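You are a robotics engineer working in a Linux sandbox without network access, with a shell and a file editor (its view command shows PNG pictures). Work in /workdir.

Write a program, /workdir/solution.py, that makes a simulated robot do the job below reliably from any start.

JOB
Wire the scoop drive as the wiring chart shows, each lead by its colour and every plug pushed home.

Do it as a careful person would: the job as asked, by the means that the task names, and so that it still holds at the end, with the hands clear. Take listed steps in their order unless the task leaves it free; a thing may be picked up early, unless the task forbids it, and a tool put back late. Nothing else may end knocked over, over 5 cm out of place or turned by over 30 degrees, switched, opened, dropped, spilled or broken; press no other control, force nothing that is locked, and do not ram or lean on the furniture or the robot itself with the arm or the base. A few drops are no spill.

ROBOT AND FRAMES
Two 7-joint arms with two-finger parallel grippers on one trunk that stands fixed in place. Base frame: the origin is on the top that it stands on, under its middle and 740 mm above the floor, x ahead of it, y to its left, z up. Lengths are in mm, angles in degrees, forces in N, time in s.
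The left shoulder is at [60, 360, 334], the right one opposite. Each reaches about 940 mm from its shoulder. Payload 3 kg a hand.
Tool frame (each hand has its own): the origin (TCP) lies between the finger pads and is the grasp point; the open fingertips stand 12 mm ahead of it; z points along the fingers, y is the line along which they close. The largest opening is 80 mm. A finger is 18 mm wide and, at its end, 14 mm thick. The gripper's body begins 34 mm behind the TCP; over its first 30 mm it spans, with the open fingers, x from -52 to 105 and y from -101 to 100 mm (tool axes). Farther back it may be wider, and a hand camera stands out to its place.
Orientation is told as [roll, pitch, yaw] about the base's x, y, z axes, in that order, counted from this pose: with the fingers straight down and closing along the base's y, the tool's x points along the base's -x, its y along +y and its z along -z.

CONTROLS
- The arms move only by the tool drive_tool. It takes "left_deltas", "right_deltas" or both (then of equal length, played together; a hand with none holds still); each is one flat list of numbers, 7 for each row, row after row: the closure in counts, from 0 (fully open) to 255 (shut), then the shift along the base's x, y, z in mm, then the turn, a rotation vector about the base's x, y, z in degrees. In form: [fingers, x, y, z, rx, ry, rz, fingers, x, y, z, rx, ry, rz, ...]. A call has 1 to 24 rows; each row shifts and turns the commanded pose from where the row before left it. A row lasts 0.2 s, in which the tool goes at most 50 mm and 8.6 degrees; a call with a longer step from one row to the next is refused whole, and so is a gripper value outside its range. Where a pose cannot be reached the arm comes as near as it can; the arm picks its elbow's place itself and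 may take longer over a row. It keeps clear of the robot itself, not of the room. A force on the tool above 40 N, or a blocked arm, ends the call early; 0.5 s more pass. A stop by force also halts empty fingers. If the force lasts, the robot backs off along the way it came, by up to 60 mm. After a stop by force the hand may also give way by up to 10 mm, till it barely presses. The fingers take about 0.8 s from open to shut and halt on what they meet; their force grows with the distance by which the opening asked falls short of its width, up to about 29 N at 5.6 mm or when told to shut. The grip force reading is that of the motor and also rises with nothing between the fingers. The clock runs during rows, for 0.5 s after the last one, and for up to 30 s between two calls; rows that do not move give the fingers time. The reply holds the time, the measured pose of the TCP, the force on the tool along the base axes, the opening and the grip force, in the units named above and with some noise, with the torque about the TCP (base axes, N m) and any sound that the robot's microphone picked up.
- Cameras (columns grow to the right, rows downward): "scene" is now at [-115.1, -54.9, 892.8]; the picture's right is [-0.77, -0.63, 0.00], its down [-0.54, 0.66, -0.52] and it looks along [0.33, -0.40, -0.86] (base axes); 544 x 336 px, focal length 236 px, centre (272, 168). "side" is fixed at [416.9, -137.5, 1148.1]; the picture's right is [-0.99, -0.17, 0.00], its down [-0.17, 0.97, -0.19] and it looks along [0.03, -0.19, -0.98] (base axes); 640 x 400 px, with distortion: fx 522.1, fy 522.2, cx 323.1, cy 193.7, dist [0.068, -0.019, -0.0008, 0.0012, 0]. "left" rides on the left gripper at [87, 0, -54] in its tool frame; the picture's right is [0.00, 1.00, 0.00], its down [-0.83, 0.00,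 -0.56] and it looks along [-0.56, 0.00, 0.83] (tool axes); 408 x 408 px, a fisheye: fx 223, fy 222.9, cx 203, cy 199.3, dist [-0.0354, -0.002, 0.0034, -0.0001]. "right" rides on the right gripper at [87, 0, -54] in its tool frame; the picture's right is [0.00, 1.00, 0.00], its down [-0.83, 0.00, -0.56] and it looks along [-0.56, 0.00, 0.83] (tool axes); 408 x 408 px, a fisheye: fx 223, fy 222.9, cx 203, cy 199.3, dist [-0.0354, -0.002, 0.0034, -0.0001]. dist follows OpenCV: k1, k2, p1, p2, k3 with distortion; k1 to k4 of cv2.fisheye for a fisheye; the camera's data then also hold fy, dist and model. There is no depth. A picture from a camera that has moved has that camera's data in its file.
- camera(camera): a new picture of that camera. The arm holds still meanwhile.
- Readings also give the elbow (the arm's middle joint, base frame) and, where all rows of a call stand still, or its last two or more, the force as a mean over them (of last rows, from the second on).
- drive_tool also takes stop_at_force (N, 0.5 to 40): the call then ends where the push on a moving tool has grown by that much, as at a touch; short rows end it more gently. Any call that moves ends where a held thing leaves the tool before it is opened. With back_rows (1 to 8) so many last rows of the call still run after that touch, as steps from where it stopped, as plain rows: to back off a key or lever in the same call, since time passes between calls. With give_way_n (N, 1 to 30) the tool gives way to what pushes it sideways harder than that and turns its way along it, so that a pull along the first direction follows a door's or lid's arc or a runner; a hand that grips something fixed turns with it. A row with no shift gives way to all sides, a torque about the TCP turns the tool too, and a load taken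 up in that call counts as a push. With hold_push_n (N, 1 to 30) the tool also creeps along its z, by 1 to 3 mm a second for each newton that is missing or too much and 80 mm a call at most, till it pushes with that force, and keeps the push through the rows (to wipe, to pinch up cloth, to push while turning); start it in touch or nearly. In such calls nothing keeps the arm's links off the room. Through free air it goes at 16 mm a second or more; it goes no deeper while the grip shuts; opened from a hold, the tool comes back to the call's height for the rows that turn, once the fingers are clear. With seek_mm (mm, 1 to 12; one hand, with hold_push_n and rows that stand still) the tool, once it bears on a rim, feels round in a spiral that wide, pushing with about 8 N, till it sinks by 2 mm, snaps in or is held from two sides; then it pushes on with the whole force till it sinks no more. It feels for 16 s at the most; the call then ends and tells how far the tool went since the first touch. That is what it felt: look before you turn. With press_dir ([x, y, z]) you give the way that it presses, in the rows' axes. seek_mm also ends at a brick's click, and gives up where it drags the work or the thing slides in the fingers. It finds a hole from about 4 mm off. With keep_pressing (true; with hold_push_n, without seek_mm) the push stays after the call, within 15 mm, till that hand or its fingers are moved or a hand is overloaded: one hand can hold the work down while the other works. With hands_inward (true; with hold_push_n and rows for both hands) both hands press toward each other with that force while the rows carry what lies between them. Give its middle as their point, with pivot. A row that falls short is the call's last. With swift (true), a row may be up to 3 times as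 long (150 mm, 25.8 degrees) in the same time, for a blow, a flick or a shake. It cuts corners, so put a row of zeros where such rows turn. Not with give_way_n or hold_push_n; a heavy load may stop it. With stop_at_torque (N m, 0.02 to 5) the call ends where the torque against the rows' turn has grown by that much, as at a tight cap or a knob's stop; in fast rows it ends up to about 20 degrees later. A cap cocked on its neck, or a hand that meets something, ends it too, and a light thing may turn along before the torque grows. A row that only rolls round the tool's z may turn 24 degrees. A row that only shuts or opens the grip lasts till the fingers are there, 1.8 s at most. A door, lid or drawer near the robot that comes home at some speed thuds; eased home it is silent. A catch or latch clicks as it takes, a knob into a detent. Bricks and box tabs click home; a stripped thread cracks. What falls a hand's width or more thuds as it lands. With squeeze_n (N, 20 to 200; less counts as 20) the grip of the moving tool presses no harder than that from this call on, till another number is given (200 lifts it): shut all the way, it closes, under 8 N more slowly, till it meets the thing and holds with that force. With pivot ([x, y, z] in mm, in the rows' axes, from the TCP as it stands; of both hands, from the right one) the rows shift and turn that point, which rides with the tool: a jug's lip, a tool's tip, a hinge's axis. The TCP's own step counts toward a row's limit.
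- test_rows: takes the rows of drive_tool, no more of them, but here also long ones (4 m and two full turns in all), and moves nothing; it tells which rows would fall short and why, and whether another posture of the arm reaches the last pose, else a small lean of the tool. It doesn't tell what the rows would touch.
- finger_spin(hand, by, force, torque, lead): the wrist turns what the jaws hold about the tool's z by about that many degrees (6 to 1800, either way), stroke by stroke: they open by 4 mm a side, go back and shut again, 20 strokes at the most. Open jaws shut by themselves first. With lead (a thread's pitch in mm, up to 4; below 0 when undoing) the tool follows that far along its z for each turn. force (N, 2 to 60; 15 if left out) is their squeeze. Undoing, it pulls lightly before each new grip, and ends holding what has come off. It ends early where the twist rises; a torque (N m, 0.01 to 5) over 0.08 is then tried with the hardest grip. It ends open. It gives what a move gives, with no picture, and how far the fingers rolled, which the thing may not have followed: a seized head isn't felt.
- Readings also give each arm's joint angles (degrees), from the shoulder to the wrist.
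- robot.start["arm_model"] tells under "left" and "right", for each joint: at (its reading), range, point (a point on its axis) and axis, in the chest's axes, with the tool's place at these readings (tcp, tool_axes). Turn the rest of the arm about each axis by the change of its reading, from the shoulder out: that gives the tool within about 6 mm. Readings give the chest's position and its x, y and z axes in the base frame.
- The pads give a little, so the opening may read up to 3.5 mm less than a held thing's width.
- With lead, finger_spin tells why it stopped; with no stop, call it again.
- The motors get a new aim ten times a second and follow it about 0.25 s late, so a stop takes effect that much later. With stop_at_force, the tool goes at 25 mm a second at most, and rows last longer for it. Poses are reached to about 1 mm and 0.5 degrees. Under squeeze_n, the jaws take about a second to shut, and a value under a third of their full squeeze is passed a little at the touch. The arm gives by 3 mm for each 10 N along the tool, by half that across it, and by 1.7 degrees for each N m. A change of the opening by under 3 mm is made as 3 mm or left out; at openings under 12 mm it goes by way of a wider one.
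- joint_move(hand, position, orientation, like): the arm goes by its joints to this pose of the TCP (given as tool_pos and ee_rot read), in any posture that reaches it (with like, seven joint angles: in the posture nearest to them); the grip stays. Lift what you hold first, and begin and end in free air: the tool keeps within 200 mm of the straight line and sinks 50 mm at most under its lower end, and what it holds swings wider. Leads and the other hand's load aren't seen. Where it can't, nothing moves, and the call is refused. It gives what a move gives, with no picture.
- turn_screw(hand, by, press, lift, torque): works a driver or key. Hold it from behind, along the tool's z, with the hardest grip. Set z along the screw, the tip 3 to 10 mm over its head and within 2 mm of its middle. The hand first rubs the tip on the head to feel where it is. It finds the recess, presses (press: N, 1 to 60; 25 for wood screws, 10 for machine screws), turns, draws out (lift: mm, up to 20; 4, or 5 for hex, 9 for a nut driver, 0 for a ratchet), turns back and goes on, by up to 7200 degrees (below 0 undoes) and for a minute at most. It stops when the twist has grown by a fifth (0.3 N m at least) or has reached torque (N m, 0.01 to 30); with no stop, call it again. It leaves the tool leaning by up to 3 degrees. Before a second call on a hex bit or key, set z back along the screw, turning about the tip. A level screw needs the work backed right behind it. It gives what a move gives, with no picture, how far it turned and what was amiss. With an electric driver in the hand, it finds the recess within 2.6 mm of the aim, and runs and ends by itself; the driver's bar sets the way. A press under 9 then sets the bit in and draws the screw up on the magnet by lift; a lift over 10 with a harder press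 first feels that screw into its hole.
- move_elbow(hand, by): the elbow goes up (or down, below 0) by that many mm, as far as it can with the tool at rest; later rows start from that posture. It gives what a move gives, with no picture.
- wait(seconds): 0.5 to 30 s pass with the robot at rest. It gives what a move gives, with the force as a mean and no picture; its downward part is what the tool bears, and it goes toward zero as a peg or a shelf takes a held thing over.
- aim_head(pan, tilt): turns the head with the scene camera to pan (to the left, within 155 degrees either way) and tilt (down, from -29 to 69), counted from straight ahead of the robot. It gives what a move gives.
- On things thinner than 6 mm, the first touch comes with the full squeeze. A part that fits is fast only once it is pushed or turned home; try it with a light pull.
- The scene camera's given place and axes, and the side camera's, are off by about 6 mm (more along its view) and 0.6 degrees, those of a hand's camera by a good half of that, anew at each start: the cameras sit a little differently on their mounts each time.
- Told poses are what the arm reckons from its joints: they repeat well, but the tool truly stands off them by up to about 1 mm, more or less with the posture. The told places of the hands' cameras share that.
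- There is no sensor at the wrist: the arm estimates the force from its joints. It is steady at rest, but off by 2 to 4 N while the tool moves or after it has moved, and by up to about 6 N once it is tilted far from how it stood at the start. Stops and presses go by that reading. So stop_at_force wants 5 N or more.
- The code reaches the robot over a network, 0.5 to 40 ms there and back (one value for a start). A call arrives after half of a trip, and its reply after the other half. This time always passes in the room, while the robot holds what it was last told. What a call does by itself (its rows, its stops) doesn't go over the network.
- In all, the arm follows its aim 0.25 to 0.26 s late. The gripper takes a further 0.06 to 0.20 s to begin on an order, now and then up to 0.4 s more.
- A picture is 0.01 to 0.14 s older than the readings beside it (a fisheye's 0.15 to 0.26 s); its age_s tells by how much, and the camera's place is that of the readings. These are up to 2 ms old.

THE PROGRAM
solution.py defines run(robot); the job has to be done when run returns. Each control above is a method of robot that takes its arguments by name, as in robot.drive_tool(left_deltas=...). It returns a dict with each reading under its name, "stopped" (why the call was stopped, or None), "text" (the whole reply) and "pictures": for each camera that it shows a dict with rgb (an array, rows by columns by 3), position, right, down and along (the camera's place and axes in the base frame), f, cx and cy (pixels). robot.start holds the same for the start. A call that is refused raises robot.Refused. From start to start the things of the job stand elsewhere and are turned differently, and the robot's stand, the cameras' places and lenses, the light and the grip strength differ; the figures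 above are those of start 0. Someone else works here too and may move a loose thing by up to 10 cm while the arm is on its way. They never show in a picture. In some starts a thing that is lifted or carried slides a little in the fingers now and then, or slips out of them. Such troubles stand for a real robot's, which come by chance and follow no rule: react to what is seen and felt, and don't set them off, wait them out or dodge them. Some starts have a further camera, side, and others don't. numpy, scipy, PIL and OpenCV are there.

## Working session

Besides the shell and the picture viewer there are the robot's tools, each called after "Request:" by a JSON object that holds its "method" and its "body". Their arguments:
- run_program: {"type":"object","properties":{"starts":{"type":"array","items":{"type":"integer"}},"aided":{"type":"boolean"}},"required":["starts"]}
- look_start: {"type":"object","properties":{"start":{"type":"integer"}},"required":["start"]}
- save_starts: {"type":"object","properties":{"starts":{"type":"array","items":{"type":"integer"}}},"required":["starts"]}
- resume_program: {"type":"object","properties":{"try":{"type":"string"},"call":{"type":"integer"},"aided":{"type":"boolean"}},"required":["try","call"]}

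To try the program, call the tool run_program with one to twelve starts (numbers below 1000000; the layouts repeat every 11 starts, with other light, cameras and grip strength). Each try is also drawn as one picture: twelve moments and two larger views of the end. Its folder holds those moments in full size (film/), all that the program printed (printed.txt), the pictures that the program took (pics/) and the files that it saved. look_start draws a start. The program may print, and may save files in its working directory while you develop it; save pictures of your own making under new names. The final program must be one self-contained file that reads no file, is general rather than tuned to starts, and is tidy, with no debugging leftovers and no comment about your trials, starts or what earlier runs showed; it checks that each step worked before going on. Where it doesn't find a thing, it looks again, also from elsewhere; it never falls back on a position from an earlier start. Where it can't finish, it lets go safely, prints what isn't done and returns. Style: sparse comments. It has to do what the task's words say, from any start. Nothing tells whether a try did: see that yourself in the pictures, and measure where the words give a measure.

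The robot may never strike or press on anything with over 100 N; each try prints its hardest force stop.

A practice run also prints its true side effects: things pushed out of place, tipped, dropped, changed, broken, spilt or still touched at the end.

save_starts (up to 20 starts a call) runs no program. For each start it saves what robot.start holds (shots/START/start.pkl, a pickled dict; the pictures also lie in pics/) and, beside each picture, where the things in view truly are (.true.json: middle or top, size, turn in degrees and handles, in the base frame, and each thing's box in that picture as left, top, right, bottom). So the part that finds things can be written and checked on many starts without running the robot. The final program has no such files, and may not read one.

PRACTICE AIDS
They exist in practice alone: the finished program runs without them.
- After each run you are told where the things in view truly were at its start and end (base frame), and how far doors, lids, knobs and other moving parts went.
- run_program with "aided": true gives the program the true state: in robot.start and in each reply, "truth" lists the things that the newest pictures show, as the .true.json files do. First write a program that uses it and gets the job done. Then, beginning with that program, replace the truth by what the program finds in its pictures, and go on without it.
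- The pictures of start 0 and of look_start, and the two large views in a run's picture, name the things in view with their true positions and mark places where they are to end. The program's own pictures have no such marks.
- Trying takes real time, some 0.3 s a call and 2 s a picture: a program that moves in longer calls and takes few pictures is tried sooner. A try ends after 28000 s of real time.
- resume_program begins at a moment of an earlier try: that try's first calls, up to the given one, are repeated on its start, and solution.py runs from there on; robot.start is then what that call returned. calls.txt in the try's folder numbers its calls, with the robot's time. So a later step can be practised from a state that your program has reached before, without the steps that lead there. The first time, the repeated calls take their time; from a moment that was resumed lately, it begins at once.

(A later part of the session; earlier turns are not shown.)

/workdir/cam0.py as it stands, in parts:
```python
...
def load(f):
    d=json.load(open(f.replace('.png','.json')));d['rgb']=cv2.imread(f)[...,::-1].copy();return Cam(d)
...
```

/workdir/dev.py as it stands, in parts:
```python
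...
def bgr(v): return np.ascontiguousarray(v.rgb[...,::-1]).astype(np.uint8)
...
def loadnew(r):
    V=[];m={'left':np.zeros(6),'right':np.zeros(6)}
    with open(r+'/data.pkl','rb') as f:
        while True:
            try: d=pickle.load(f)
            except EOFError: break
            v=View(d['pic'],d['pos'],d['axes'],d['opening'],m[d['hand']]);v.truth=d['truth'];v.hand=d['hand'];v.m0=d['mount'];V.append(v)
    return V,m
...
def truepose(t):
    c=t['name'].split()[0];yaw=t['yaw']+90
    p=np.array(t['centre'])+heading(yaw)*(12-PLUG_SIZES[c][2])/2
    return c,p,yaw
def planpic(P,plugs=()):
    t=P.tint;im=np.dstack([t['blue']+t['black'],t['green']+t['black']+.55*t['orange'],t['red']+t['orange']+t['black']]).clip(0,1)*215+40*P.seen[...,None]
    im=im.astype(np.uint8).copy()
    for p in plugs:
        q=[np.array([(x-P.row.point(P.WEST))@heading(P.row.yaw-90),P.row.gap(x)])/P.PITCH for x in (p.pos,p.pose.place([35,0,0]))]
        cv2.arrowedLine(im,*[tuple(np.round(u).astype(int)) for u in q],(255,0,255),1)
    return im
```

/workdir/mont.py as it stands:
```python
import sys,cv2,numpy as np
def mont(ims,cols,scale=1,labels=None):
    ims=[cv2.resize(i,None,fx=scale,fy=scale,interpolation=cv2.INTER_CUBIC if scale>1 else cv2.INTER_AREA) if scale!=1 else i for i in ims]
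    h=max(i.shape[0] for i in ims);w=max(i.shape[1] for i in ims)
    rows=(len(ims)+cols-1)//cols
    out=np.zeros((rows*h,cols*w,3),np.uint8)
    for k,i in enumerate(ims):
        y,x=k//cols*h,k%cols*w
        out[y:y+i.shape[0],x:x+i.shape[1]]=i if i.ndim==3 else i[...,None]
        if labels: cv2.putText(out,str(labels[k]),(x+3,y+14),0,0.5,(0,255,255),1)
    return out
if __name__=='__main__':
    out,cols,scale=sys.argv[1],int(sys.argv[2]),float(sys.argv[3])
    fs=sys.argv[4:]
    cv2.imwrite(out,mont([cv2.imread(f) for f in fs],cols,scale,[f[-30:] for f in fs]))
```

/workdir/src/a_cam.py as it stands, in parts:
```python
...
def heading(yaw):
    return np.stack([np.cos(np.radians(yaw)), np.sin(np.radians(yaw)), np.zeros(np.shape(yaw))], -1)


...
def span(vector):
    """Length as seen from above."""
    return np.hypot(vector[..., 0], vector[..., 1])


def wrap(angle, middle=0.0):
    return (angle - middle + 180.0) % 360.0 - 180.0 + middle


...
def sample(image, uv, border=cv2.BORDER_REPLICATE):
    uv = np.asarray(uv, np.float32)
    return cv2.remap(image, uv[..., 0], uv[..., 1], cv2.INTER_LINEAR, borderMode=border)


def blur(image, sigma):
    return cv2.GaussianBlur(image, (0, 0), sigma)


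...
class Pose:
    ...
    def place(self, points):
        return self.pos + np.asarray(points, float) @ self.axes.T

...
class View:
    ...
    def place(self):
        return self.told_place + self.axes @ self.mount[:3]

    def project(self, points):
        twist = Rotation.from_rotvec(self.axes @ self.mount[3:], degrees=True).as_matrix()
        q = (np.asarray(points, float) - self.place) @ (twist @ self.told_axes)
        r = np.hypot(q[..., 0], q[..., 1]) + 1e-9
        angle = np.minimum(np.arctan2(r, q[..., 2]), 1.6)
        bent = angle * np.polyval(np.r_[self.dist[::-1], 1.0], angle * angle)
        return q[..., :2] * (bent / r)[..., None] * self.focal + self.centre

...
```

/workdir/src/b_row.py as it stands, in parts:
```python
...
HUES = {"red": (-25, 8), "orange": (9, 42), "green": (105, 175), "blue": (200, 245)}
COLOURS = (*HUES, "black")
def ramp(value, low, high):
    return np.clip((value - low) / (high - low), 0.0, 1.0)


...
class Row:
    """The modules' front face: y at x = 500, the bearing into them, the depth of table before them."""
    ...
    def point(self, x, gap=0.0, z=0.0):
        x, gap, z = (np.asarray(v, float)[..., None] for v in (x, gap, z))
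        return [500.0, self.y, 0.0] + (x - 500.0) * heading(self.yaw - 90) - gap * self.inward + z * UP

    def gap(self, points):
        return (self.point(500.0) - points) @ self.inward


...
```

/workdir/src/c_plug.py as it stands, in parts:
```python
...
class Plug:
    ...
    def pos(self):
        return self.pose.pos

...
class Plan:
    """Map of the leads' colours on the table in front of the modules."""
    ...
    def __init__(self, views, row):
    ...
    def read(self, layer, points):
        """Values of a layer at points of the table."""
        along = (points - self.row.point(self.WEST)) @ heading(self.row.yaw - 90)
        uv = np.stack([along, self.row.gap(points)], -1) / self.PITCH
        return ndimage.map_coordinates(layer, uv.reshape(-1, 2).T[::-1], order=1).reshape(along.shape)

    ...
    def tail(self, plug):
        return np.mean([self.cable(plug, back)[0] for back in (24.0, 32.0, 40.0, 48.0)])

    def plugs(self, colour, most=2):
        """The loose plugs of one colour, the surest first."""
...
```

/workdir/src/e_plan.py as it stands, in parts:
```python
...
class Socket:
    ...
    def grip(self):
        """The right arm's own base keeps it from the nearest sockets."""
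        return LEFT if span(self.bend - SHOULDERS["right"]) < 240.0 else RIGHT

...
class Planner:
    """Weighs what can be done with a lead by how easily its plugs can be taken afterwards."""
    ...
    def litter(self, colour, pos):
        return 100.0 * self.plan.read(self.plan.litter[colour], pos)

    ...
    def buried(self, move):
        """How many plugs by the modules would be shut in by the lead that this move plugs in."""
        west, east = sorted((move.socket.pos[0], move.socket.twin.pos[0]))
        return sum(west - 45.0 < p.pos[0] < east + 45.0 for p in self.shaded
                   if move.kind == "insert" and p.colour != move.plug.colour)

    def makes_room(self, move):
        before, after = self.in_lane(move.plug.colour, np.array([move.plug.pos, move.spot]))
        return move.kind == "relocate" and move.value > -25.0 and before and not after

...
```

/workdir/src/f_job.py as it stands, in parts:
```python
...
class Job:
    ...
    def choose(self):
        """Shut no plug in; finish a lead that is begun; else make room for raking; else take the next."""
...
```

View /workdir/v/pp.png

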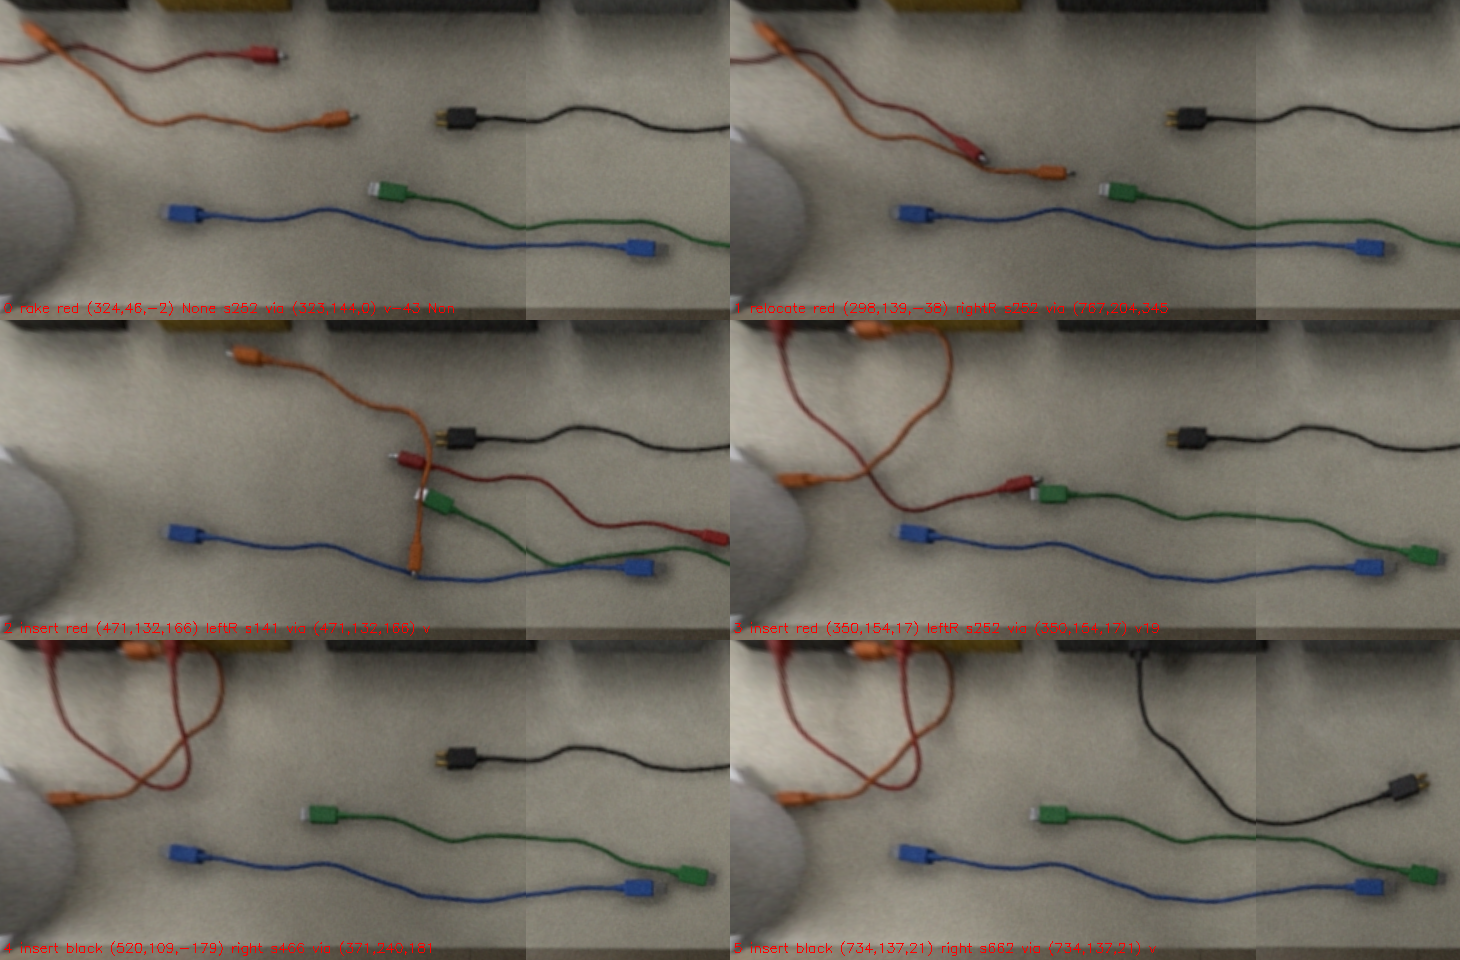

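```bash
cd /workdir && cat dev.py; cat t2.py; grep -c "^   [a-z]* \[\]" runs/02[5-9]*/log.txt; nproc
```

```text
import glob,pickle,numpy as np,cv2
from mont import mont
np.set_printoptions(precision=2,suppress=True,linewidth=170)
for f in sorted(glob.glob('/workdir/src/[a-z]_*.py')): exec(compile(open(f).read(),f,'exec'))
RUNS=['runs/009_start11','runs/009_start1','runs/007_start2']+[f'runs/009_start{i}' for i in range(3,11)]
def loadrun(r):
    D=pickle.load(open(r+'/data.pkl','rb'));m={'left':np.zeros(6),'right':np.zeros(6)};V={}
    for d in D:
        v=View(d['pic'],d['pos'],turn('xyz',d['rot'])@TOOL_DOWN,d['opening'],m[d['hand']]);v.truth=d['truth']
        V.setdefault(d['hand'][0]+':'+d['tag'],[]).append(v)
    return V,m
def bgr(v): return np.ascontiguousarray(v.rgb[...,::-1]).astype(np.uint8)
def LOG(*a): pass
def loadnew(r):
    V=[];m={'left':np.zeros(6),'right':np.zeros(6)}
    with open(r+'/data.pkl','rb') as f:
        while True:
            try: d=pickle.load(f)
            except EOFError: break
            v=View(d['pic'],d['pos'],d['axes'],d['opening'],m[d['hand']]);v.truth=d['truth'];v.hand=d['hand'];v.m0=d['mount'];V.append(v)
    return V,m
def draw(v,plug,k=3,half=35):
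    c=v.project(plug.pos).round().astype(int)
    im=cv2.resize(cv2.getRectSubPix(bgr(v),(2*half+1,)*2,tuple(map(float,c))),None,fx=k,fy=k,interpolation=cv2.INTER_CUBIC)
    for p in v.project(plug.pose.place(np.vstack([outline(v,plug.colour,plug.pose)[0],[[16,0,0],[19,0,0]]]))):
        cv2.circle(im,tuple(np.round(((p-c+half+.5)*k-.5)*8).astype(int)),6,(255,0,255),-1,cv2.LINE_AA,3)
    return np.ascontiguousarray(im[::-1,::-1])
def truepose(t):
    c=t['name'].split()[0];yaw=t['yaw']+90
    p=np.array(t['centre'])+heading(yaw)*(12-PLUG_SIZES[c][2])/2
    return c,p,yaw
def planpic(P,plugs=()):
    t=P.tint;im=np.dstack([t['blue']+t['black'],t['green']+t['black']+.55*t['orange'],t['red']+t['orange']+t['black']]).clip(0,1)*215+40*P.seen[...,None]
    im=im.astype(np.uint8).copy()
    for p in plugs:
        q=[np.array([(x-P.row.point(P.WEST))@heading(P.row.yaw-90),P.row.gap(x)])/P.PITCH for x in (p.pos,p.pose.place([35,0,0]))]
        cv2.arrowedLine(im,*[tuple(np.round(u).astype(int)) for u in q],(255,0,255),1)
    return im
# planner on recorded surveys: t2.py run k [k...]   (filled sockets taken from the log)
from dev import *
import sys,re
class R: pass
def state(r,k):
    V,m=loadnew(r);log=open(r+'/log.txt').read().split('\n')
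    y,yaw=map(float,re.search(r'Row\(y=np.float64\((-[\d.]+)\), yaw=np.float64\(([\d.]+)',' '.join(log)).groups())
    row=Row(y,yaw,298.);xs=np.array([140,252,318,415,465,515,565,662,728,840.])+50*(int(r.split('start')[1])%11==1)
    looks=[];sets=[]
    for l in log:
        if l.startswith('look'): looks.append(int(l.split()[1]))
        if l.startswith('MOVE'): sets.append(looks[-2:])
    for kk in k:
        S=[V[i] for i in sets[kk]]
        for v in S: v.mount=v.m0
        T=[t for v in V[:sets[kk][-1]+1][-2:] for t in v.truth if t['name'].endswith('plug') and t['centre'][2]>28]
        so=[]
        for c,ks in dict(red=(0,1),orange=(2,3),black=(4,7),green=(5,8),blue=(6,9)).items():
            w,e=(Socket(c,row.point(xs[j],0,34),row.point(xs[j],120,34)) for j in ks);w.twin,e.twin=e,w;so+=[w,e]
        for s in so: s.filled=any(abs(t['centre'][0]-s.pos[0])<8 for t in T)
        yield kk,Planner(Plan(S,row),so),so
def show(P,b): return '%s%s(%d,%d,%d)>(%d,%d) %d'%(b.kind[:3],b.grip and b.grip.hand[0]+'R'*b.grip.reverse+'F'*(b.grip.lean>20)+'C'*(b.grip.back>0) or '',b.plug.pos[0],P.row.gap(b.plug.pos),b.plug.yaw,b.spot[0],P.row.gap(b.spot),b.value)+' B'*int(P.buried(b))+' M'*bool(P.makes_room(b))
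for a in sys.argv[1:]:
    r,ks=a.split(':');r='runs/'+r.replace('/','_start')
    for k,P,so in state(r,list(map(int,ks.split(',')))):
        J=Job.__new__(Job);J.planner,J.sockets,J.setbacks,J.detours=P,so,[],Counter()
        b=J.choose();print(r[5:],k,'=>',b and b.plug.colour+' '+show(P,b)+' ||',' | '.join(c[:3]+' '+show(P,max(M,key=lambda m:m.value)) for c in P.ends for M in [P.moves(c)] if M))
runs/025_start0/log.txt:1
runs/025_start2/log.txt:0
runs/025_start6/log.txt:0
runs/025_start7/log.txt:5
runs/026_start10/log.txt:0
runs/026_start18/log.txt:32
runs/026_start3/log.txt:0
runs/026_start4/log.txt:0
runs/026_start8/log.txt:0
runs/027_start12/log.txt:1
runs/027_start14/log.txt:0
runs/027_start18/log.txt:0
runs/027_start4/log.txt:0
runs/028_start18/log.txt:0
runs/028_start4/log.txt:0
runs/029_start100/log.txt:0
runs/029_start101/log.txt:0
runs/029_start102/log.txt:0
runs/029_start103/log.txt:1
runs/029_start104/log.txt:0
runs/029_start105/log.txt:0
runs/029_start106/log.txt:0
runs/029_start107/log.txt:12
runs/029_start108/log.txt:0
runs/029_start109/log.txt:0
runs/029_start110/log.txt:0
2
```

```bash
cd /workdir && cat > sv.py <<'E'
# cached surveys: python sv.py runs/...   -> cache/NNN_startS.pkl ; states(run) yields planners
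from dev import *
import sys,re,os
def parse(r):
    log=open(r+'/log.txt').read().split('\n')
    y,yaw=map(float,re.search(r'Row\(y=np.float64\((-[\d.]+)\), yaw=np.float64\(([\d.]+)',' '.join(log)).groups())
    xs=np.array([140,252,318,415,465,515,565,662,728,840.])+50*(int(r.split('start')[1])%11==1)
    looks=[];sets=[];filled=set();cur=None
    for l in log:
        if l.startswith('look'): looks.append(int(l.split()[1]))
        if l.startswith('SETBACK'): cur=None
        if l.startswith('MOVE'):
            if cur is not None: filled.add(cur)
            sets.append((looks[-2:],set(filled),l[5:]))
            cur=int(np.argmin(abs(xs-float(re.search(r' s(\d+) ',l)[1])))) if l.startswith('MOVE insert') else None
    return Row(y,yaw,298.),xs,sets
def build(r):
    V,m=loadnew(r);row,xs,sets=parse(r);out=[]
    for looks,filled,text in sets:
        S=[V[i] for i in looks]
        for v in S: v.mount=v.m0
        P=Plan(S,row)
        pl={c:[(p.pose.pos,p.pose.axes,p.score) for p in P.plugs(c)] for c in COLOURS}
        ups=P.points
        a=[sample(bgr(v),v.project(ups)) for v in S]
        out.append(dict(tint={c:(t*255).round().astype(np.uint8) for c,t in P.tint.items()},plugs=pl,filled=filled,text=text,im=np.where((ups[...,0]>585)[...,None],a[0],a[1])))
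    pickle.dump(out,open('cache/'+r.split('/')[1]+'.pkl','wb'))
def states(r,ks=None):
    row,xs,sets=parse(r);C=pickle.load(open('cache/'+r.split('/')[1]+'.pkl','rb'))
    for k,d in enumerate(C):
        if ks is not None and k not in ks: continue
        P=Plan.__new__(Plan);P.row=row;P.im=d['im'];P.text=d['text']
        gaps=np.arange(0.0,row.depth,P.PITCH);P.points=row.point(np.arange(P.WEST,1050.0,P.PITCH)[None],gaps[:,None],P.HEIGHT)
        P.tint={c:t.astype(np.float32)/255 for c,t in d['tint'].items()};P.seen=np.ones_like(P.tint['red'])
        bodies={n:ramp(blur(t,3.0/P.PITCH),0.6,0.8)*(gaps>14.0)[:,None] for n,t in P.tint.items()}
        P.obstacles={n:sum(bodies.values())-bodies[n] for n in COLOURS}
        P.litter={n:blur(sum(P.tint.values())-P.tint[n]+2.0*P.obstacles[n],11.0/P.PITCH) for n in COLOURS}
        P.plugs=lambda c,most=2,d=d:[Plug(c,Pose(a,b),s) for a,b,s in d['plugs'][c]][:most]
        so=[]
        for c,kk in dict(red=(0,1),orange=(2,3),black=(4,7),green=(5,8),blue=(6,9)).items():
            w,e=(Socket(c,row.point(xs[j],0,34),row.point(xs[j],120,34),filled=j in d['filled']) for j in kk);w.twin,e.twin=e,w;so+=[w,e]
        yield k,Planner(P,so),so
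def show(P,b): return '%s%s(%d,%d,%d)>(%d,%d) %d'%(b.kind[:3],b.grip and b.grip.hand[0]+'R'*b.grip.reverse+'F'*(b.grip.lean>20)+'C'*(b.grip.back>0) or '',b.plug.pos[0],P.row.gap(b.plug.pos),b.plug.yaw,b.spot[0],P.row.gap(b.spot),b.value)+' B'*int(P.buried(b))+' M'*bool(P.makes_room(b))
def chosen(P,so):
    J=Job.__new__(Job);J.planner,J.sockets,J.setbacks,J.detours=P,so,[],Counter();return J.choose()
RUNS=lambda:sorted('runs/'+os.path.basename(f)[:-4] for f in glob.glob('cache/*.pkl'))
if __name__=='__main__':
    for r in sys.argv[1:]:
        if not os.path.exists('cache/'+r.split('/')[1]+'.pkl'): build(r)
E
mkdir -p cache; export OMP_NUM_THREADS=1 OPENBLAS_NUM_THREADS=1; time (ls -d runs/02[789]_start* | xargs -P2 -n1 python sv.py); du -sh cache
```

```text
326M	cache
real	8m5.394s
user	15m10.631s
sys	0m12.955s
```

```bash
cd /workdir && cat > cr.py <<'E'
from sv import *
def trace(P,plug,length=130.):
    pos,yaw=plug.pose.place([-16.,0,0]),plug.yaw+180;pts=[]
    bends=np.arange(-24.,25.,3.)
    for _ in range(int(length/6)):
        rays=pos+np.arange(2.,25.,2.)[:,None,None]*heading(yaw+bends)
        k=np.argmax(P.read(P.tint[plug.colour],rays).mean(0)-0.002*abs(bends))
        pts+=list(rays[:3,k]);pos,yaw=rays[2,k],yaw+bends[k]
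    return np.array(pts)
ims=[]
for r in RUNS():
    for k,Q,so in states(r):
        P=Q.plan
        m=re.match(r'(\w+) (\w+) \((\d+),(\d+),',P.text)
        if m[1]=='rake': continue
        c=m[2];pl=min((p for p,_ in Q.ends[c]),key=lambda p:abs(p.pos[0]-int(m[3])),default=None)
        if pl is None: continue
        t=trace(P,pl);own=P.read(P.tint[c],t)
        for o in COLOURS:
            if o==c: continue
            ot=P.read(P.tint[o],t);i=np.argmax(ot-own)
            if ot.max()>0.3:
                loose=sum(s.filled for s in so if s.colour==o)
                print(r[5:],k,m[1],c,'x',o,loose,'at',16+2*i,'other %.2f own %.2f max %.2f'%(ot[i],own[i],ot.max()),len(ims))
                u=((t[i]-P.row.point(P.WEST))@heading(P.row.yaw-90)/P.PITCH,P.row.gap(t[i])/P.PITCH)
                im=cv2.resize(cv2.getRectSubPix(P.im,(41,41),tuple(map(float,u))),None,fx=3,fy=3,interpolation=cv2.INTER_CUBIC)
                cv2.putText(im,'%d %s %.1f'%(len(ims),c[:3],ot[i]-own[i]),(2,12),0,.42,(255,255,255),1);ims.append(im)
while len(ims)%11: ims.append(0*ims[0])
cv2.imwrite('v/cr.png',np.vstack([np.hstack(ims[i:i+11]) for i in range(0,len(ims),11)]))
E
python cr.py
```

```text
027_start12 3 insert red x orange 0 at 28 other 0.65 own 0.52 max 0.65 0
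027_start12 5 insert red x orange 0 at 84 other 0.43 own 0.69 max 0.43 1
027_start12 13 insert green x black 2 at 124 other 0.41 own 0.20 max 0.44 2
027_start12 14 insert green x black 2 at 82 other 0.36 own 0.23 max 0.37 3
027_start14 1 insert red x orange 0 at 106 other 0.36 own 0.72 max 0.36 4
027_start14 2 insert red x orange 0 at 26 other 0.38 own 0.69 max 0.41 5
027_start14 9 insert green x black 2 at 140 other 0.86 own 0.14 max 0.86 6
027_start18 2 insert red x orange 0 at 132 other 0.00 own 0.24 max 0.31 7
027_start18 3 insert red x orange 0 at 82 other 0.59 own 0.35 max 0.59 8
027_start18 8 insert green x black 2 at 122 other 0.47 own 0.05 max 0.47 9
027_start18 11 insert green x black 2 at 126 other 0.32 own 0.13 max 0.45 10
027_start18 12 insert green x black 2 at 126 other 0.33 own 0.17 max 0.50 11
027_start18 13 relocate green x black 2 at 128 other 0.22 own 0.17 max 0.33 12
027_start18 14 insert green x black 2 at 112 other 0.35 own 0.21 max 0.35 13
027_start18 15 relocate green x black 2 at 38 other 0.48 own 0.31 max 0.48 14
027_start18 24 relocate green x black 2 at 122 other 0.28 own 0.20 max 0.32 15
027_start18 25 insert green x black 2 at 56 other 0.40 own 0.29 max 0.45 16
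027_start4 3 insert red x orange 0 at 76 other 0.97 own 0.00 max 0.97 17
027_start4 7 insert orange x red 2 at 82 other 0.48 own 0.00 max 0.50 18
027_start4 12 insert black x blue 0 at 96 other 0.80 own 0.03 max 0.80 19
027_start4 13 insert green x black 2 at 76 other 0.25 own 0.18 max 0.31 20
027_start4 14 insert green x black 2 at 114 other 0.32 own 0.22 max 0.36 21
027_start4 16 insert green x blue 0 at 94 other 1.00 own 0.00 max 1.00 22
027_start4 16 insert green x black 2 at 76 other 0.70 own 0.10 max 0.70 23
028_start18 1 relocate red x orange 0 at 78 other 0.41 own 0.45 max 0.41 24
028_start18 2 insert red x orange 0 at 86 other 0.37 own 0.65 max 0.40 25
028_start18 3 insert red x orange 0 at 80 other 0.36 own 0.47 max 0.36 26
028_start18 10 insert green x black 2 at 54 other 0.98 own 0.01 max 0.98 27
028_start18 11 relocate green x black 2 at 126 other 0.49 own 0.15 max 0.49 28
028_start18 12 insert green x black 2 at 88 other 0.45 own 0.22 max 0.45 29
028_start4 3 insert red x orange 0 at 82 other 0.95 own 0.10 max 0.95 30
028_start4 4 insert red x orange 0 at 126 other 0.36 own 0.02 max 0.36 31
028_start4 7 insert orange x blue 0 at 94 other 0.78 own 0.00 max 0.78 32
028_start4 7 insert orange x black 0 at 100 other 0.78 own 0.21 max 0.78 33
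028_start4 13 insert black x blue 0 at 74 other 0.81 own 0.19 max 0.81 34
028_start4 14 insert green x black 2 at 128 other 0.46 own 0.22 max 0.46 35
028_start4 15 insert green x black 2 at 114 other 0.37 own 0.19 max 0.40 36
029_start100 0 relocate red x orange 0 at 68 other 0.76 own 0.29 max 0.76 37
029_start100 2 relocate red x orange 0 at 102 other 0.50 own 0.44 max 0.50 38
029_start100 3 insert red x orange 0 at 26 other 0.83 own 0.31 max 0.83 39
029_start100 5 insert red x orange 0 at 86 other 0.71 own 0.29 max 0.71 40
029_start100 5 insert red x black 0 at 46 other 0.52 own 0.00 max 0.55 41
029_start100 6 insert red x orange 0 at 72 other 0.50 own 0.56 max 0.50 42
029_start100 8 relocate green x black 0 at 54 other 0.51 own 0.10 max 0.53 43
029_start100 10 insert orange x red 2 at 126 other 0.39 own 0.04 max 0.39 44
029_start100 10 insert orange x blue 0 at 112 other 0.51 own 0.00 max 0.51 45
029_start100 10 insert orange x black 0 at 102 other 0.76 own 0.00 max 0.76 46
029_start100 19 insert green x black 2 at 52 other 0.34 own 0.23 max 0.34 47
029_start101 1 relocate red x orange 0 at 118 other 0.36 own 0.50 max 0.38 48
029_start101 2 insert red x orange 0 at 80 other 0.72 own 0.00 max 0.78 49
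029_start101 2 insert red x green 0 at 90 other 0.98 own 0.00 max 0.98 50
029_start101 2 insert red x black 0 at 102 other 0.89 own 0.00 max 0.89 51
029_start101 3 relocate red x orange 0 at 78 other 0.45 own 0.42 max 0.45 52
029_start101 4 insert red x orange 0 at 56 other 0.98 own 0.00 max 0.98 53
029_start101 7 insert red x orange 0 at 84 other 0.56 own 0.54 max 0.56 54
029_start101 11 insert black x green 0 at 80 other 0.74 own 0.26 max 0.74 55
029_start101 11 insert black x blue 2 at 38 other 1.00 own 0.00 max 1.00 56
029_start101 15 insert green x blue 2 at 122 other 1.00 own 0.00 max 1.00 57
029_start101 15 insert green x black 2 at 132 other 0.99 own 0.01 max 0.99 58
029_start101 16 insert green x black 2 at 82 other 0.31 own 0.33 max 0.33 59
029_start102 3 insert red x orange 0 at 50 other 0.99 own 0.01 max 0.99 60
029_start102 3 insert red x black 0 at 64 other 0.34 own 0.32 max 0.45 61
029_start102 9 insert green x black 2 at 128 other 0.61 own 0.36 max 0.61 62
029_start103 0 relocate green x black 0 at 72 other 0.41 own 0.19 max 0.41 63
029_start103 3 insert red x orange 0 at 80 other 0.66 own 0.10 max 0.73 64
029_start103 4 relocate red x orange 0 at 78 other 0.57 own 0.20 max 0.57 65
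029_start103 5 insert red x orange 0 at 48 other 0.81 own 0.30 max 0.81 66
029_start103 6 insert red x orange 0 at 50 other 0.96 own 0.00 max 0.96 67
029_start103 6 insert red x black 0 at 36 other 0.53 own 0.00 max 0.53 68
029_start103 7 insert red x orange 0 at 58 other 0.59 own 0.09 max 0.59 69
029_start103 7 insert red x black 0 at 74 other 0.33 own 0.14 max 0.33 70
029_start103 8 relocate blue x green 0 at 68 other 0.78 own 0.00 max 0.78 71
029_start103 8 relocate blue x black 0 at 66 other 0.28 own 0.00 max 0.52 72
029_start103 19 insert green x black 2 at 120 other 0.40 own 0.14 max 0.40 73
029_start103 20 insert green x black 2 at 54 other 0.43 own 0.12 max 0.44 74
029_start104 9 insert black x green 0 at 98 other 0.85 own 0.12 max 0.85 75
029_start104 10 insert black x green 0 at 110 other 0.95 own 0.04 max 0.95 76
029_start104 11 insert green x black 2 at 126 other 0.64 own 0.12 max 0.64 77
029_start104 12 insert green x black 2 at 74 other 0.44 own 0.31 max 0.44 78
029_start105 1 relocate green x red 0 at 40 other 0.80 own 0.00 max 0.80 79
029_start105 1 relocate green x orange 0 at 44 other 0.78 own 0.00 max 0.78 80
029_start105 1 relocate green x black 0 at 48 other 0.94 own 0.02 max 0.94 81
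029_start105 2 relocate red x orange 0 at 72 other 0.73 own 0.39 max 0.73 82
029_start105 3 insert red x orange 0 at 122 other 0.98 own 0.01 max 0.98 83
029_start105 5 insert red x orange 0 at 88 other 0.48 own 0.50 max 0.48 84
029_start105 12 insert green x black 2 at 120 other 0.54 own 0.15 max 0.60 85
029_start105 13 insert green x black 2 at 80 other 0.37 own 0.34 max 0.43 86
029_start106 10 insert green x black 2 at 56 other 0.97 own 0.00 max 0.97 87
029_start106 12 insert green x black 2 at 132 other 0.50 own 0.17 max 0.50 88
029_start107 2 insert red x orange 0 at 16 other 0.87 own 0.13 max 0.87 89
029_start107 3 insert red x orange 0 at 68 other 0.58 own 0.36 max 0.58 90
029_start107 6 insert green x black 2 at 38 other 0.51 own 0.34 max 0.51 91
029_start107 7 insert green x black 2 at 40 other 0.63 own 0.25 max 0.63 92
029_start108 0 relocate red x orange 0 at 82 other 0.39 own 0.37 max 0.39 93
029_start108 1 insert red x black 0 at 128 other 0.41 own 0.37 max 0.41 94
029_start108 11 insert green x black 2 at 80 other 0.54 own 0.10 max 0.59 95
029_start108 12 insert green x black 2 at 122 other 0.58 own 0.14 max 0.58 96
029_start109 1 relocate red x orange 0 at 84 other 0.71 own 0.45 max 0.71 97
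029_start109 2 insert red x orange 0 at 70 other 0.66 own 0.50 max 0.66 98
029_start109 3 insert red x orange 0 at 78 other 0.58 own 0.04 max 0.58 99
029_start109 10 insert green x black 2 at 70 other 0.47 own 0.12 max 0.48 100
029_start109 11 insert green x black 2 at 128 other 0.48 own 0.07 max 0.56 101
029_start110 1 relocate red x orange 0 at 116 other 0.53 own 0.63 max 0.53 102
029_start110 2 insert red x orange 0 at 134 other 0.58 own 0.32 max 0.58 103
029_start110 10 insert green x black 2 at 64 other 0.47 own 0.25 max 0.47 104
029_start110 11 insert green x black 2 at 64 other 0.34 own 0.31 max 0.40 105
```

View /workdir/v/cr.png

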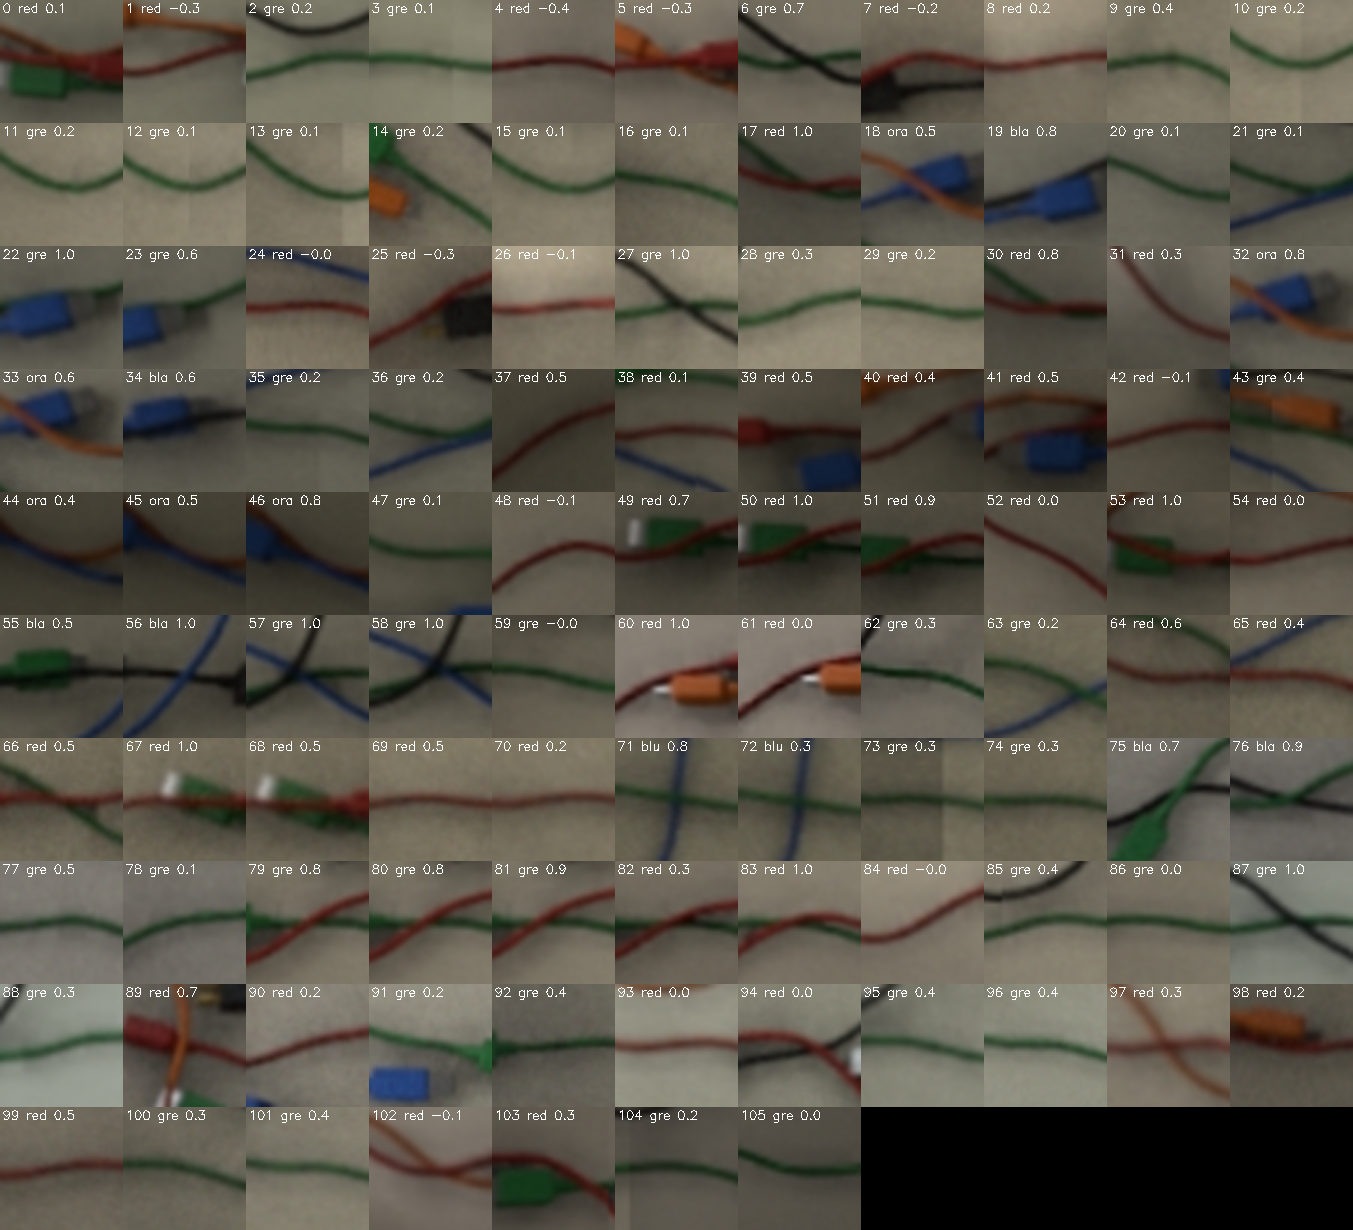

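```bash
cd /workdir && cat fl.py fl2.py; cat > tn.py <<'E'
from sv import *
old=tints
def new(ratio,s=1.3):
    soft=blur(ratio.astype(np.float32),s)
    hue=wrap(cv2.cvtColor(soft,cv2.COLOR_RGB2HSV)[...,0],120.)
    purity=np.ptp(soft,axis=2)/np.maximum(1-soft.min(2),0.2)
    strength=ramp(ratio.min(2),0.8,0.5)*ramp(purity,0.14,0.26)
    found={name: strength*ramp(hue,low-4,low+2)*ramp(hue,high+4,high-2) for name,(low,high) in HUES.items()}
    found['black']=ramp(ratio.max(2),0.72,0.4)*(1-ramp(purity,0.14,0.26))
    return {n:t.astype(np.float32) for n,t in found.items()}
ims=[]
for r,k in (('029_start107',2),('029_start100',10),('029_start101',4),('027_start18',11),('029_start103',6)):
    r='runs/'+r;V,m=loadnew(r);row,xs,sets=parse(r);S=[V[i] for i in sets[k][0]]
    for v in S: v.mount=v.m0
    o=[]
    for f in (old,new):
        Plan.__init__.__globals__['tints']=f
        o.append(planpic(Plan(S,row)))
    ims.append(np.hstack(o))
cv2.imwrite('v/tn.png',np.vstack(ims))
E
python tn.py
```

```text
# direction / detection check of survey plugs against truth
from dev import *
import sys,re,pickle
rows=[]
for r in sys.argv[1:]:
    V,m=loadnew(r)
    log=open(r+'/log.txt').read().split('\n')
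    y,yaw=map(float,re.search(r'Row\(y=np.float64\((-[\d.]+)\), yaw=np.float64\(([\d.]+)',' '.join(log)).groups())
    looks=[];k=0
    for l in log:
        if l.startswith('look'): looks.append(int(l.split()[1]))
        if not l.startswith('MOVE'): continue
        S=[V[i] for i in looks[-2:]]
        if S[0].tcp[2]<200: continue
        for v in S: v.mount=v.m0
        T={}
        for v in S:
            for t in v.truth:
                if t['name'].endswith('plug') and t['centre'][2]<25: T[tuple(t['centre'])]=t
        rows.append((r,k,S,Row(y,yaw,298.),list(T.values())));k+=1
pickle.dump([(r,k,[v.__dict__ for v in S],(row.y,row.yaw),T) for r,k,S,row,T in rows],open('v/surveys.pkl','wb'));print(len(rows))
from dev import *
import sys,pickle
from multiprocessing import Pool
cv2.setNumThreads(1)
D=pickle.load(open('v/surveys.pkl','rb'))
def tail(P,plug):
    arcs=np.arange(24.,49.,8.)[:,None,None]*heading(plug.yaw+180+np.arange(-36.,37.,3.))
    return P.read(P.tint[plug.colour],plug.pos+arcs).max(1).mean()
def one(i):
    r,k,S,(y,yaw),T=D[i];V=[]
    for d in S: v=View.__new__(View);v.__dict__.update(d);V.append(v)
    row=Row(y,yaw,298.);P=Plan(V,row);out=[]
    for c in COLOURS:
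        tr=[truepose(t) for t in T if t['name']==c+' plug']
        if not tr: continue
        F=P.plugs(c,3)
        for _,p,yw in tr:
            d=[span(f.pos-p) for f in F]
            if not d or min(d)>10: out.append((r,k,c,'miss',p[0],row.gap(p)));continue
            f=F[int(np.argmin(d))]
            view=min([v for v in V if v.shows(f.pos)],key=lambda v:np.linalg.norm(v.place-f.pos))
            a,b=(fit_plug([view],c,lying(c,f.pos,f.yaw+fl),steps=(1.3,.4)) for fl in (0,180))
            out.append((r,k,c,'hit',p[0],row.gap(p),wrap(f.yaw-yw),a.score,b.score,tail(P,a),tail(P,b),f.score,int(np.argmin(d)),len(tr)))
        for j,f in enumerate(F):
            if min(span(f.pos-p) for _,p,_ in tr)>10: out.append((r,k,c,'false',f.pos[0],row.gap(f.pos),f.score,j,len(tr),tail(P,f)))
    return out
with Pool(2) as p: R=sum(p.map(one,range(0,len(D),2),5),[])
pickle.dump(R,open('v/fl.pkl','wb'))
```

View /workdir/v/tn.png

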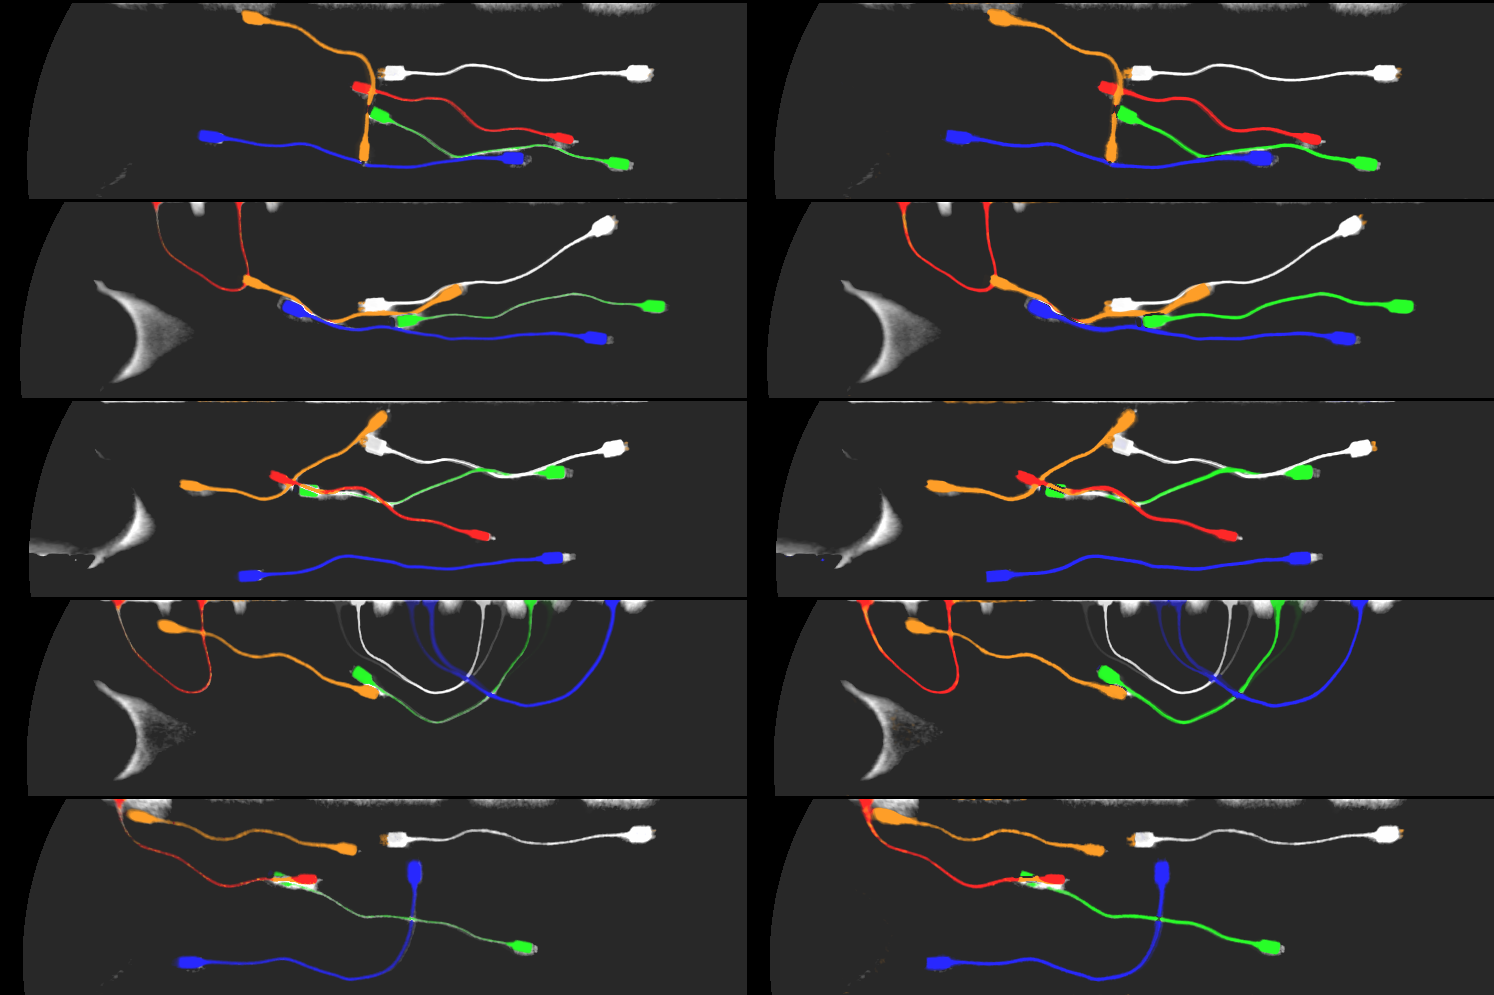

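```bash
cd /workdir && cat > tv.py <<'E'
from sv import *
from multiprocessing import Pool
cv2.setNumThreads(1)
G=Plan.__init__.__globals__;old=tints
def make(s,p0,p1,d0,d1):
    def new(ratio):
        ratio=ratio.astype(np.float32)
        hue=wrap(cv2.cvtColor(blur(ratio,s),cv2.COLOR_RGB2HSV)[...,0],120.)
        purity=ramp(np.ptp(ratio,axis=2)/np.maximum(1-ratio.min(2),0.2),p0,p1)
        strength=ramp(ratio.min(2),d0,d1)*purity
        found={name: strength*ramp(hue,low-4,low+2)*ramp(hue,high+4,high-2) for name,(low,high) in HUES.items()}
        found['black']=ramp(ratio.max(2),0.72,0.4)*(1-sum(found.values())).clip(0)
        return {n:t.astype(np.float32) for n,t in found.items()}
    return new
VAR=dict(old=old,a=make(1.1,.12,.28,.75,.42),b=make(.8,.14,.32,.78,.45))
def one(r):
    V,m=loadnew(r);row,xs,sets=parse(r);out=[]
    for k in range(0,len(sets),3):
        S=[V[i] for i in sets[k][0]]
        if S[0].tcp[2]<200: continue
        for v in S: v.mount=v.m0
        T={tuple(t['centre']):t for v in S for t in v.truth if t['name'].endswith('plug') and t['centre'][2]<25}
        for name,f in VAR.items():
            G['tints']=f;P=Plan(S,row)
            for c in COLOURS:
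                tr=[truepose(t) for t in T.values() if t['name']==c+' plug']
                if not tr: continue
                F=P.plugs(c,3)
                for _,p,yw in tr:
                    d=[span(f.pos-p) for f in F]
                    if not d or min(d)>10: out.append((name,r,k,c,'miss',p[0],row.gap(p)));continue
                    f=F[int(np.argmin(d))]
                    out.append((name,r,k,c,'hit',p[0],row.gap(p),min(d),wrap(f.yaw-yw),f.score,P.tail(f),P.read(P.litter[c],f.pos)*100))
                for j,f in enumerate(F):
                    if min(span(f.pos-p) for _,p,_ in tr)>10: out.append((name,r,k,c,'false',f.pos[0],row.gap(f.pos),f.score,j,len(tr)))
    return out
if __name__=='__main__':
    with Pool(2) as p: R=sum(p.map(one,sorted(glob.glob('runs/02[5-8]_start*')),1),[])
    pickle.dump(R,open('v/tv.pkl','wb'))
    for n in VAR:
        H=np.array([x[5:] for x in R if x[0]==n and x[4]=='hit']);M=[x for x in R if x[0]==n and x[4]=='miss' and 270<x[5]<930 and 20<x[6]<295];F=[x for x in R if x[0]==n and x[4]=='false']
        print(n,'hits',len(H),'err',H[:,2].mean(),'flips',(abs(H[:,3])>60).sum(),'yaw>8',(abs(H[:,3])>8).sum(),'tail',np.percentile(H[:,5],[5,50]),'lit',np.percentile(H[:,6],[25,50,75]),'miss',len(M),'false',len(F),'false taken',sum(x[8]<x[9] for x in F))
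        for x in M+[x for x in F if x[8]<x[9]]: print('   ',x[1][5:],x[2:5],np.round(x[5:],1))
E
export OMP_NUM_THREADS=1 OPENBLAS_NUM_THREADS=1; time python tv.py
```

```text
old hits 600 err 1.8432988668830312 flips 3 yaw>8 5 tail [0.45 0.96] lit [0.86 2.34 5.78] miss 1 false 1 false taken 0
    025_start0 (6, 'green', 'miss') [540.5 169.9]
a hits 600 err 1.8536682641327857 flips 3 yaw>8 5 tail [0.75 0.98] lit [0.95 2.04 5.14] miss 1 false 2 false taken 1
    025_start0 (6, 'green', 'miss') [540.5 169.9]
    027_start14 (0, 'red', 'false') [ 6.9 56.5  1.4  1.   2. ]
b hits 600 err 1.8498514507914903 flips 3 yaw>8 5 tail [0.74 0.99] lit [0.96 2.11 5.74] miss 1 false 4 false taken 1
    025_start0 (6, 'green', 'miss') [540.5 169.9]
    027_start14 (0, 'red', 'false') [ 8.3 56.5  1.4  1.   2. ]
real	8m58.362s
user	16m14.086s
sys	0m5.624s
```

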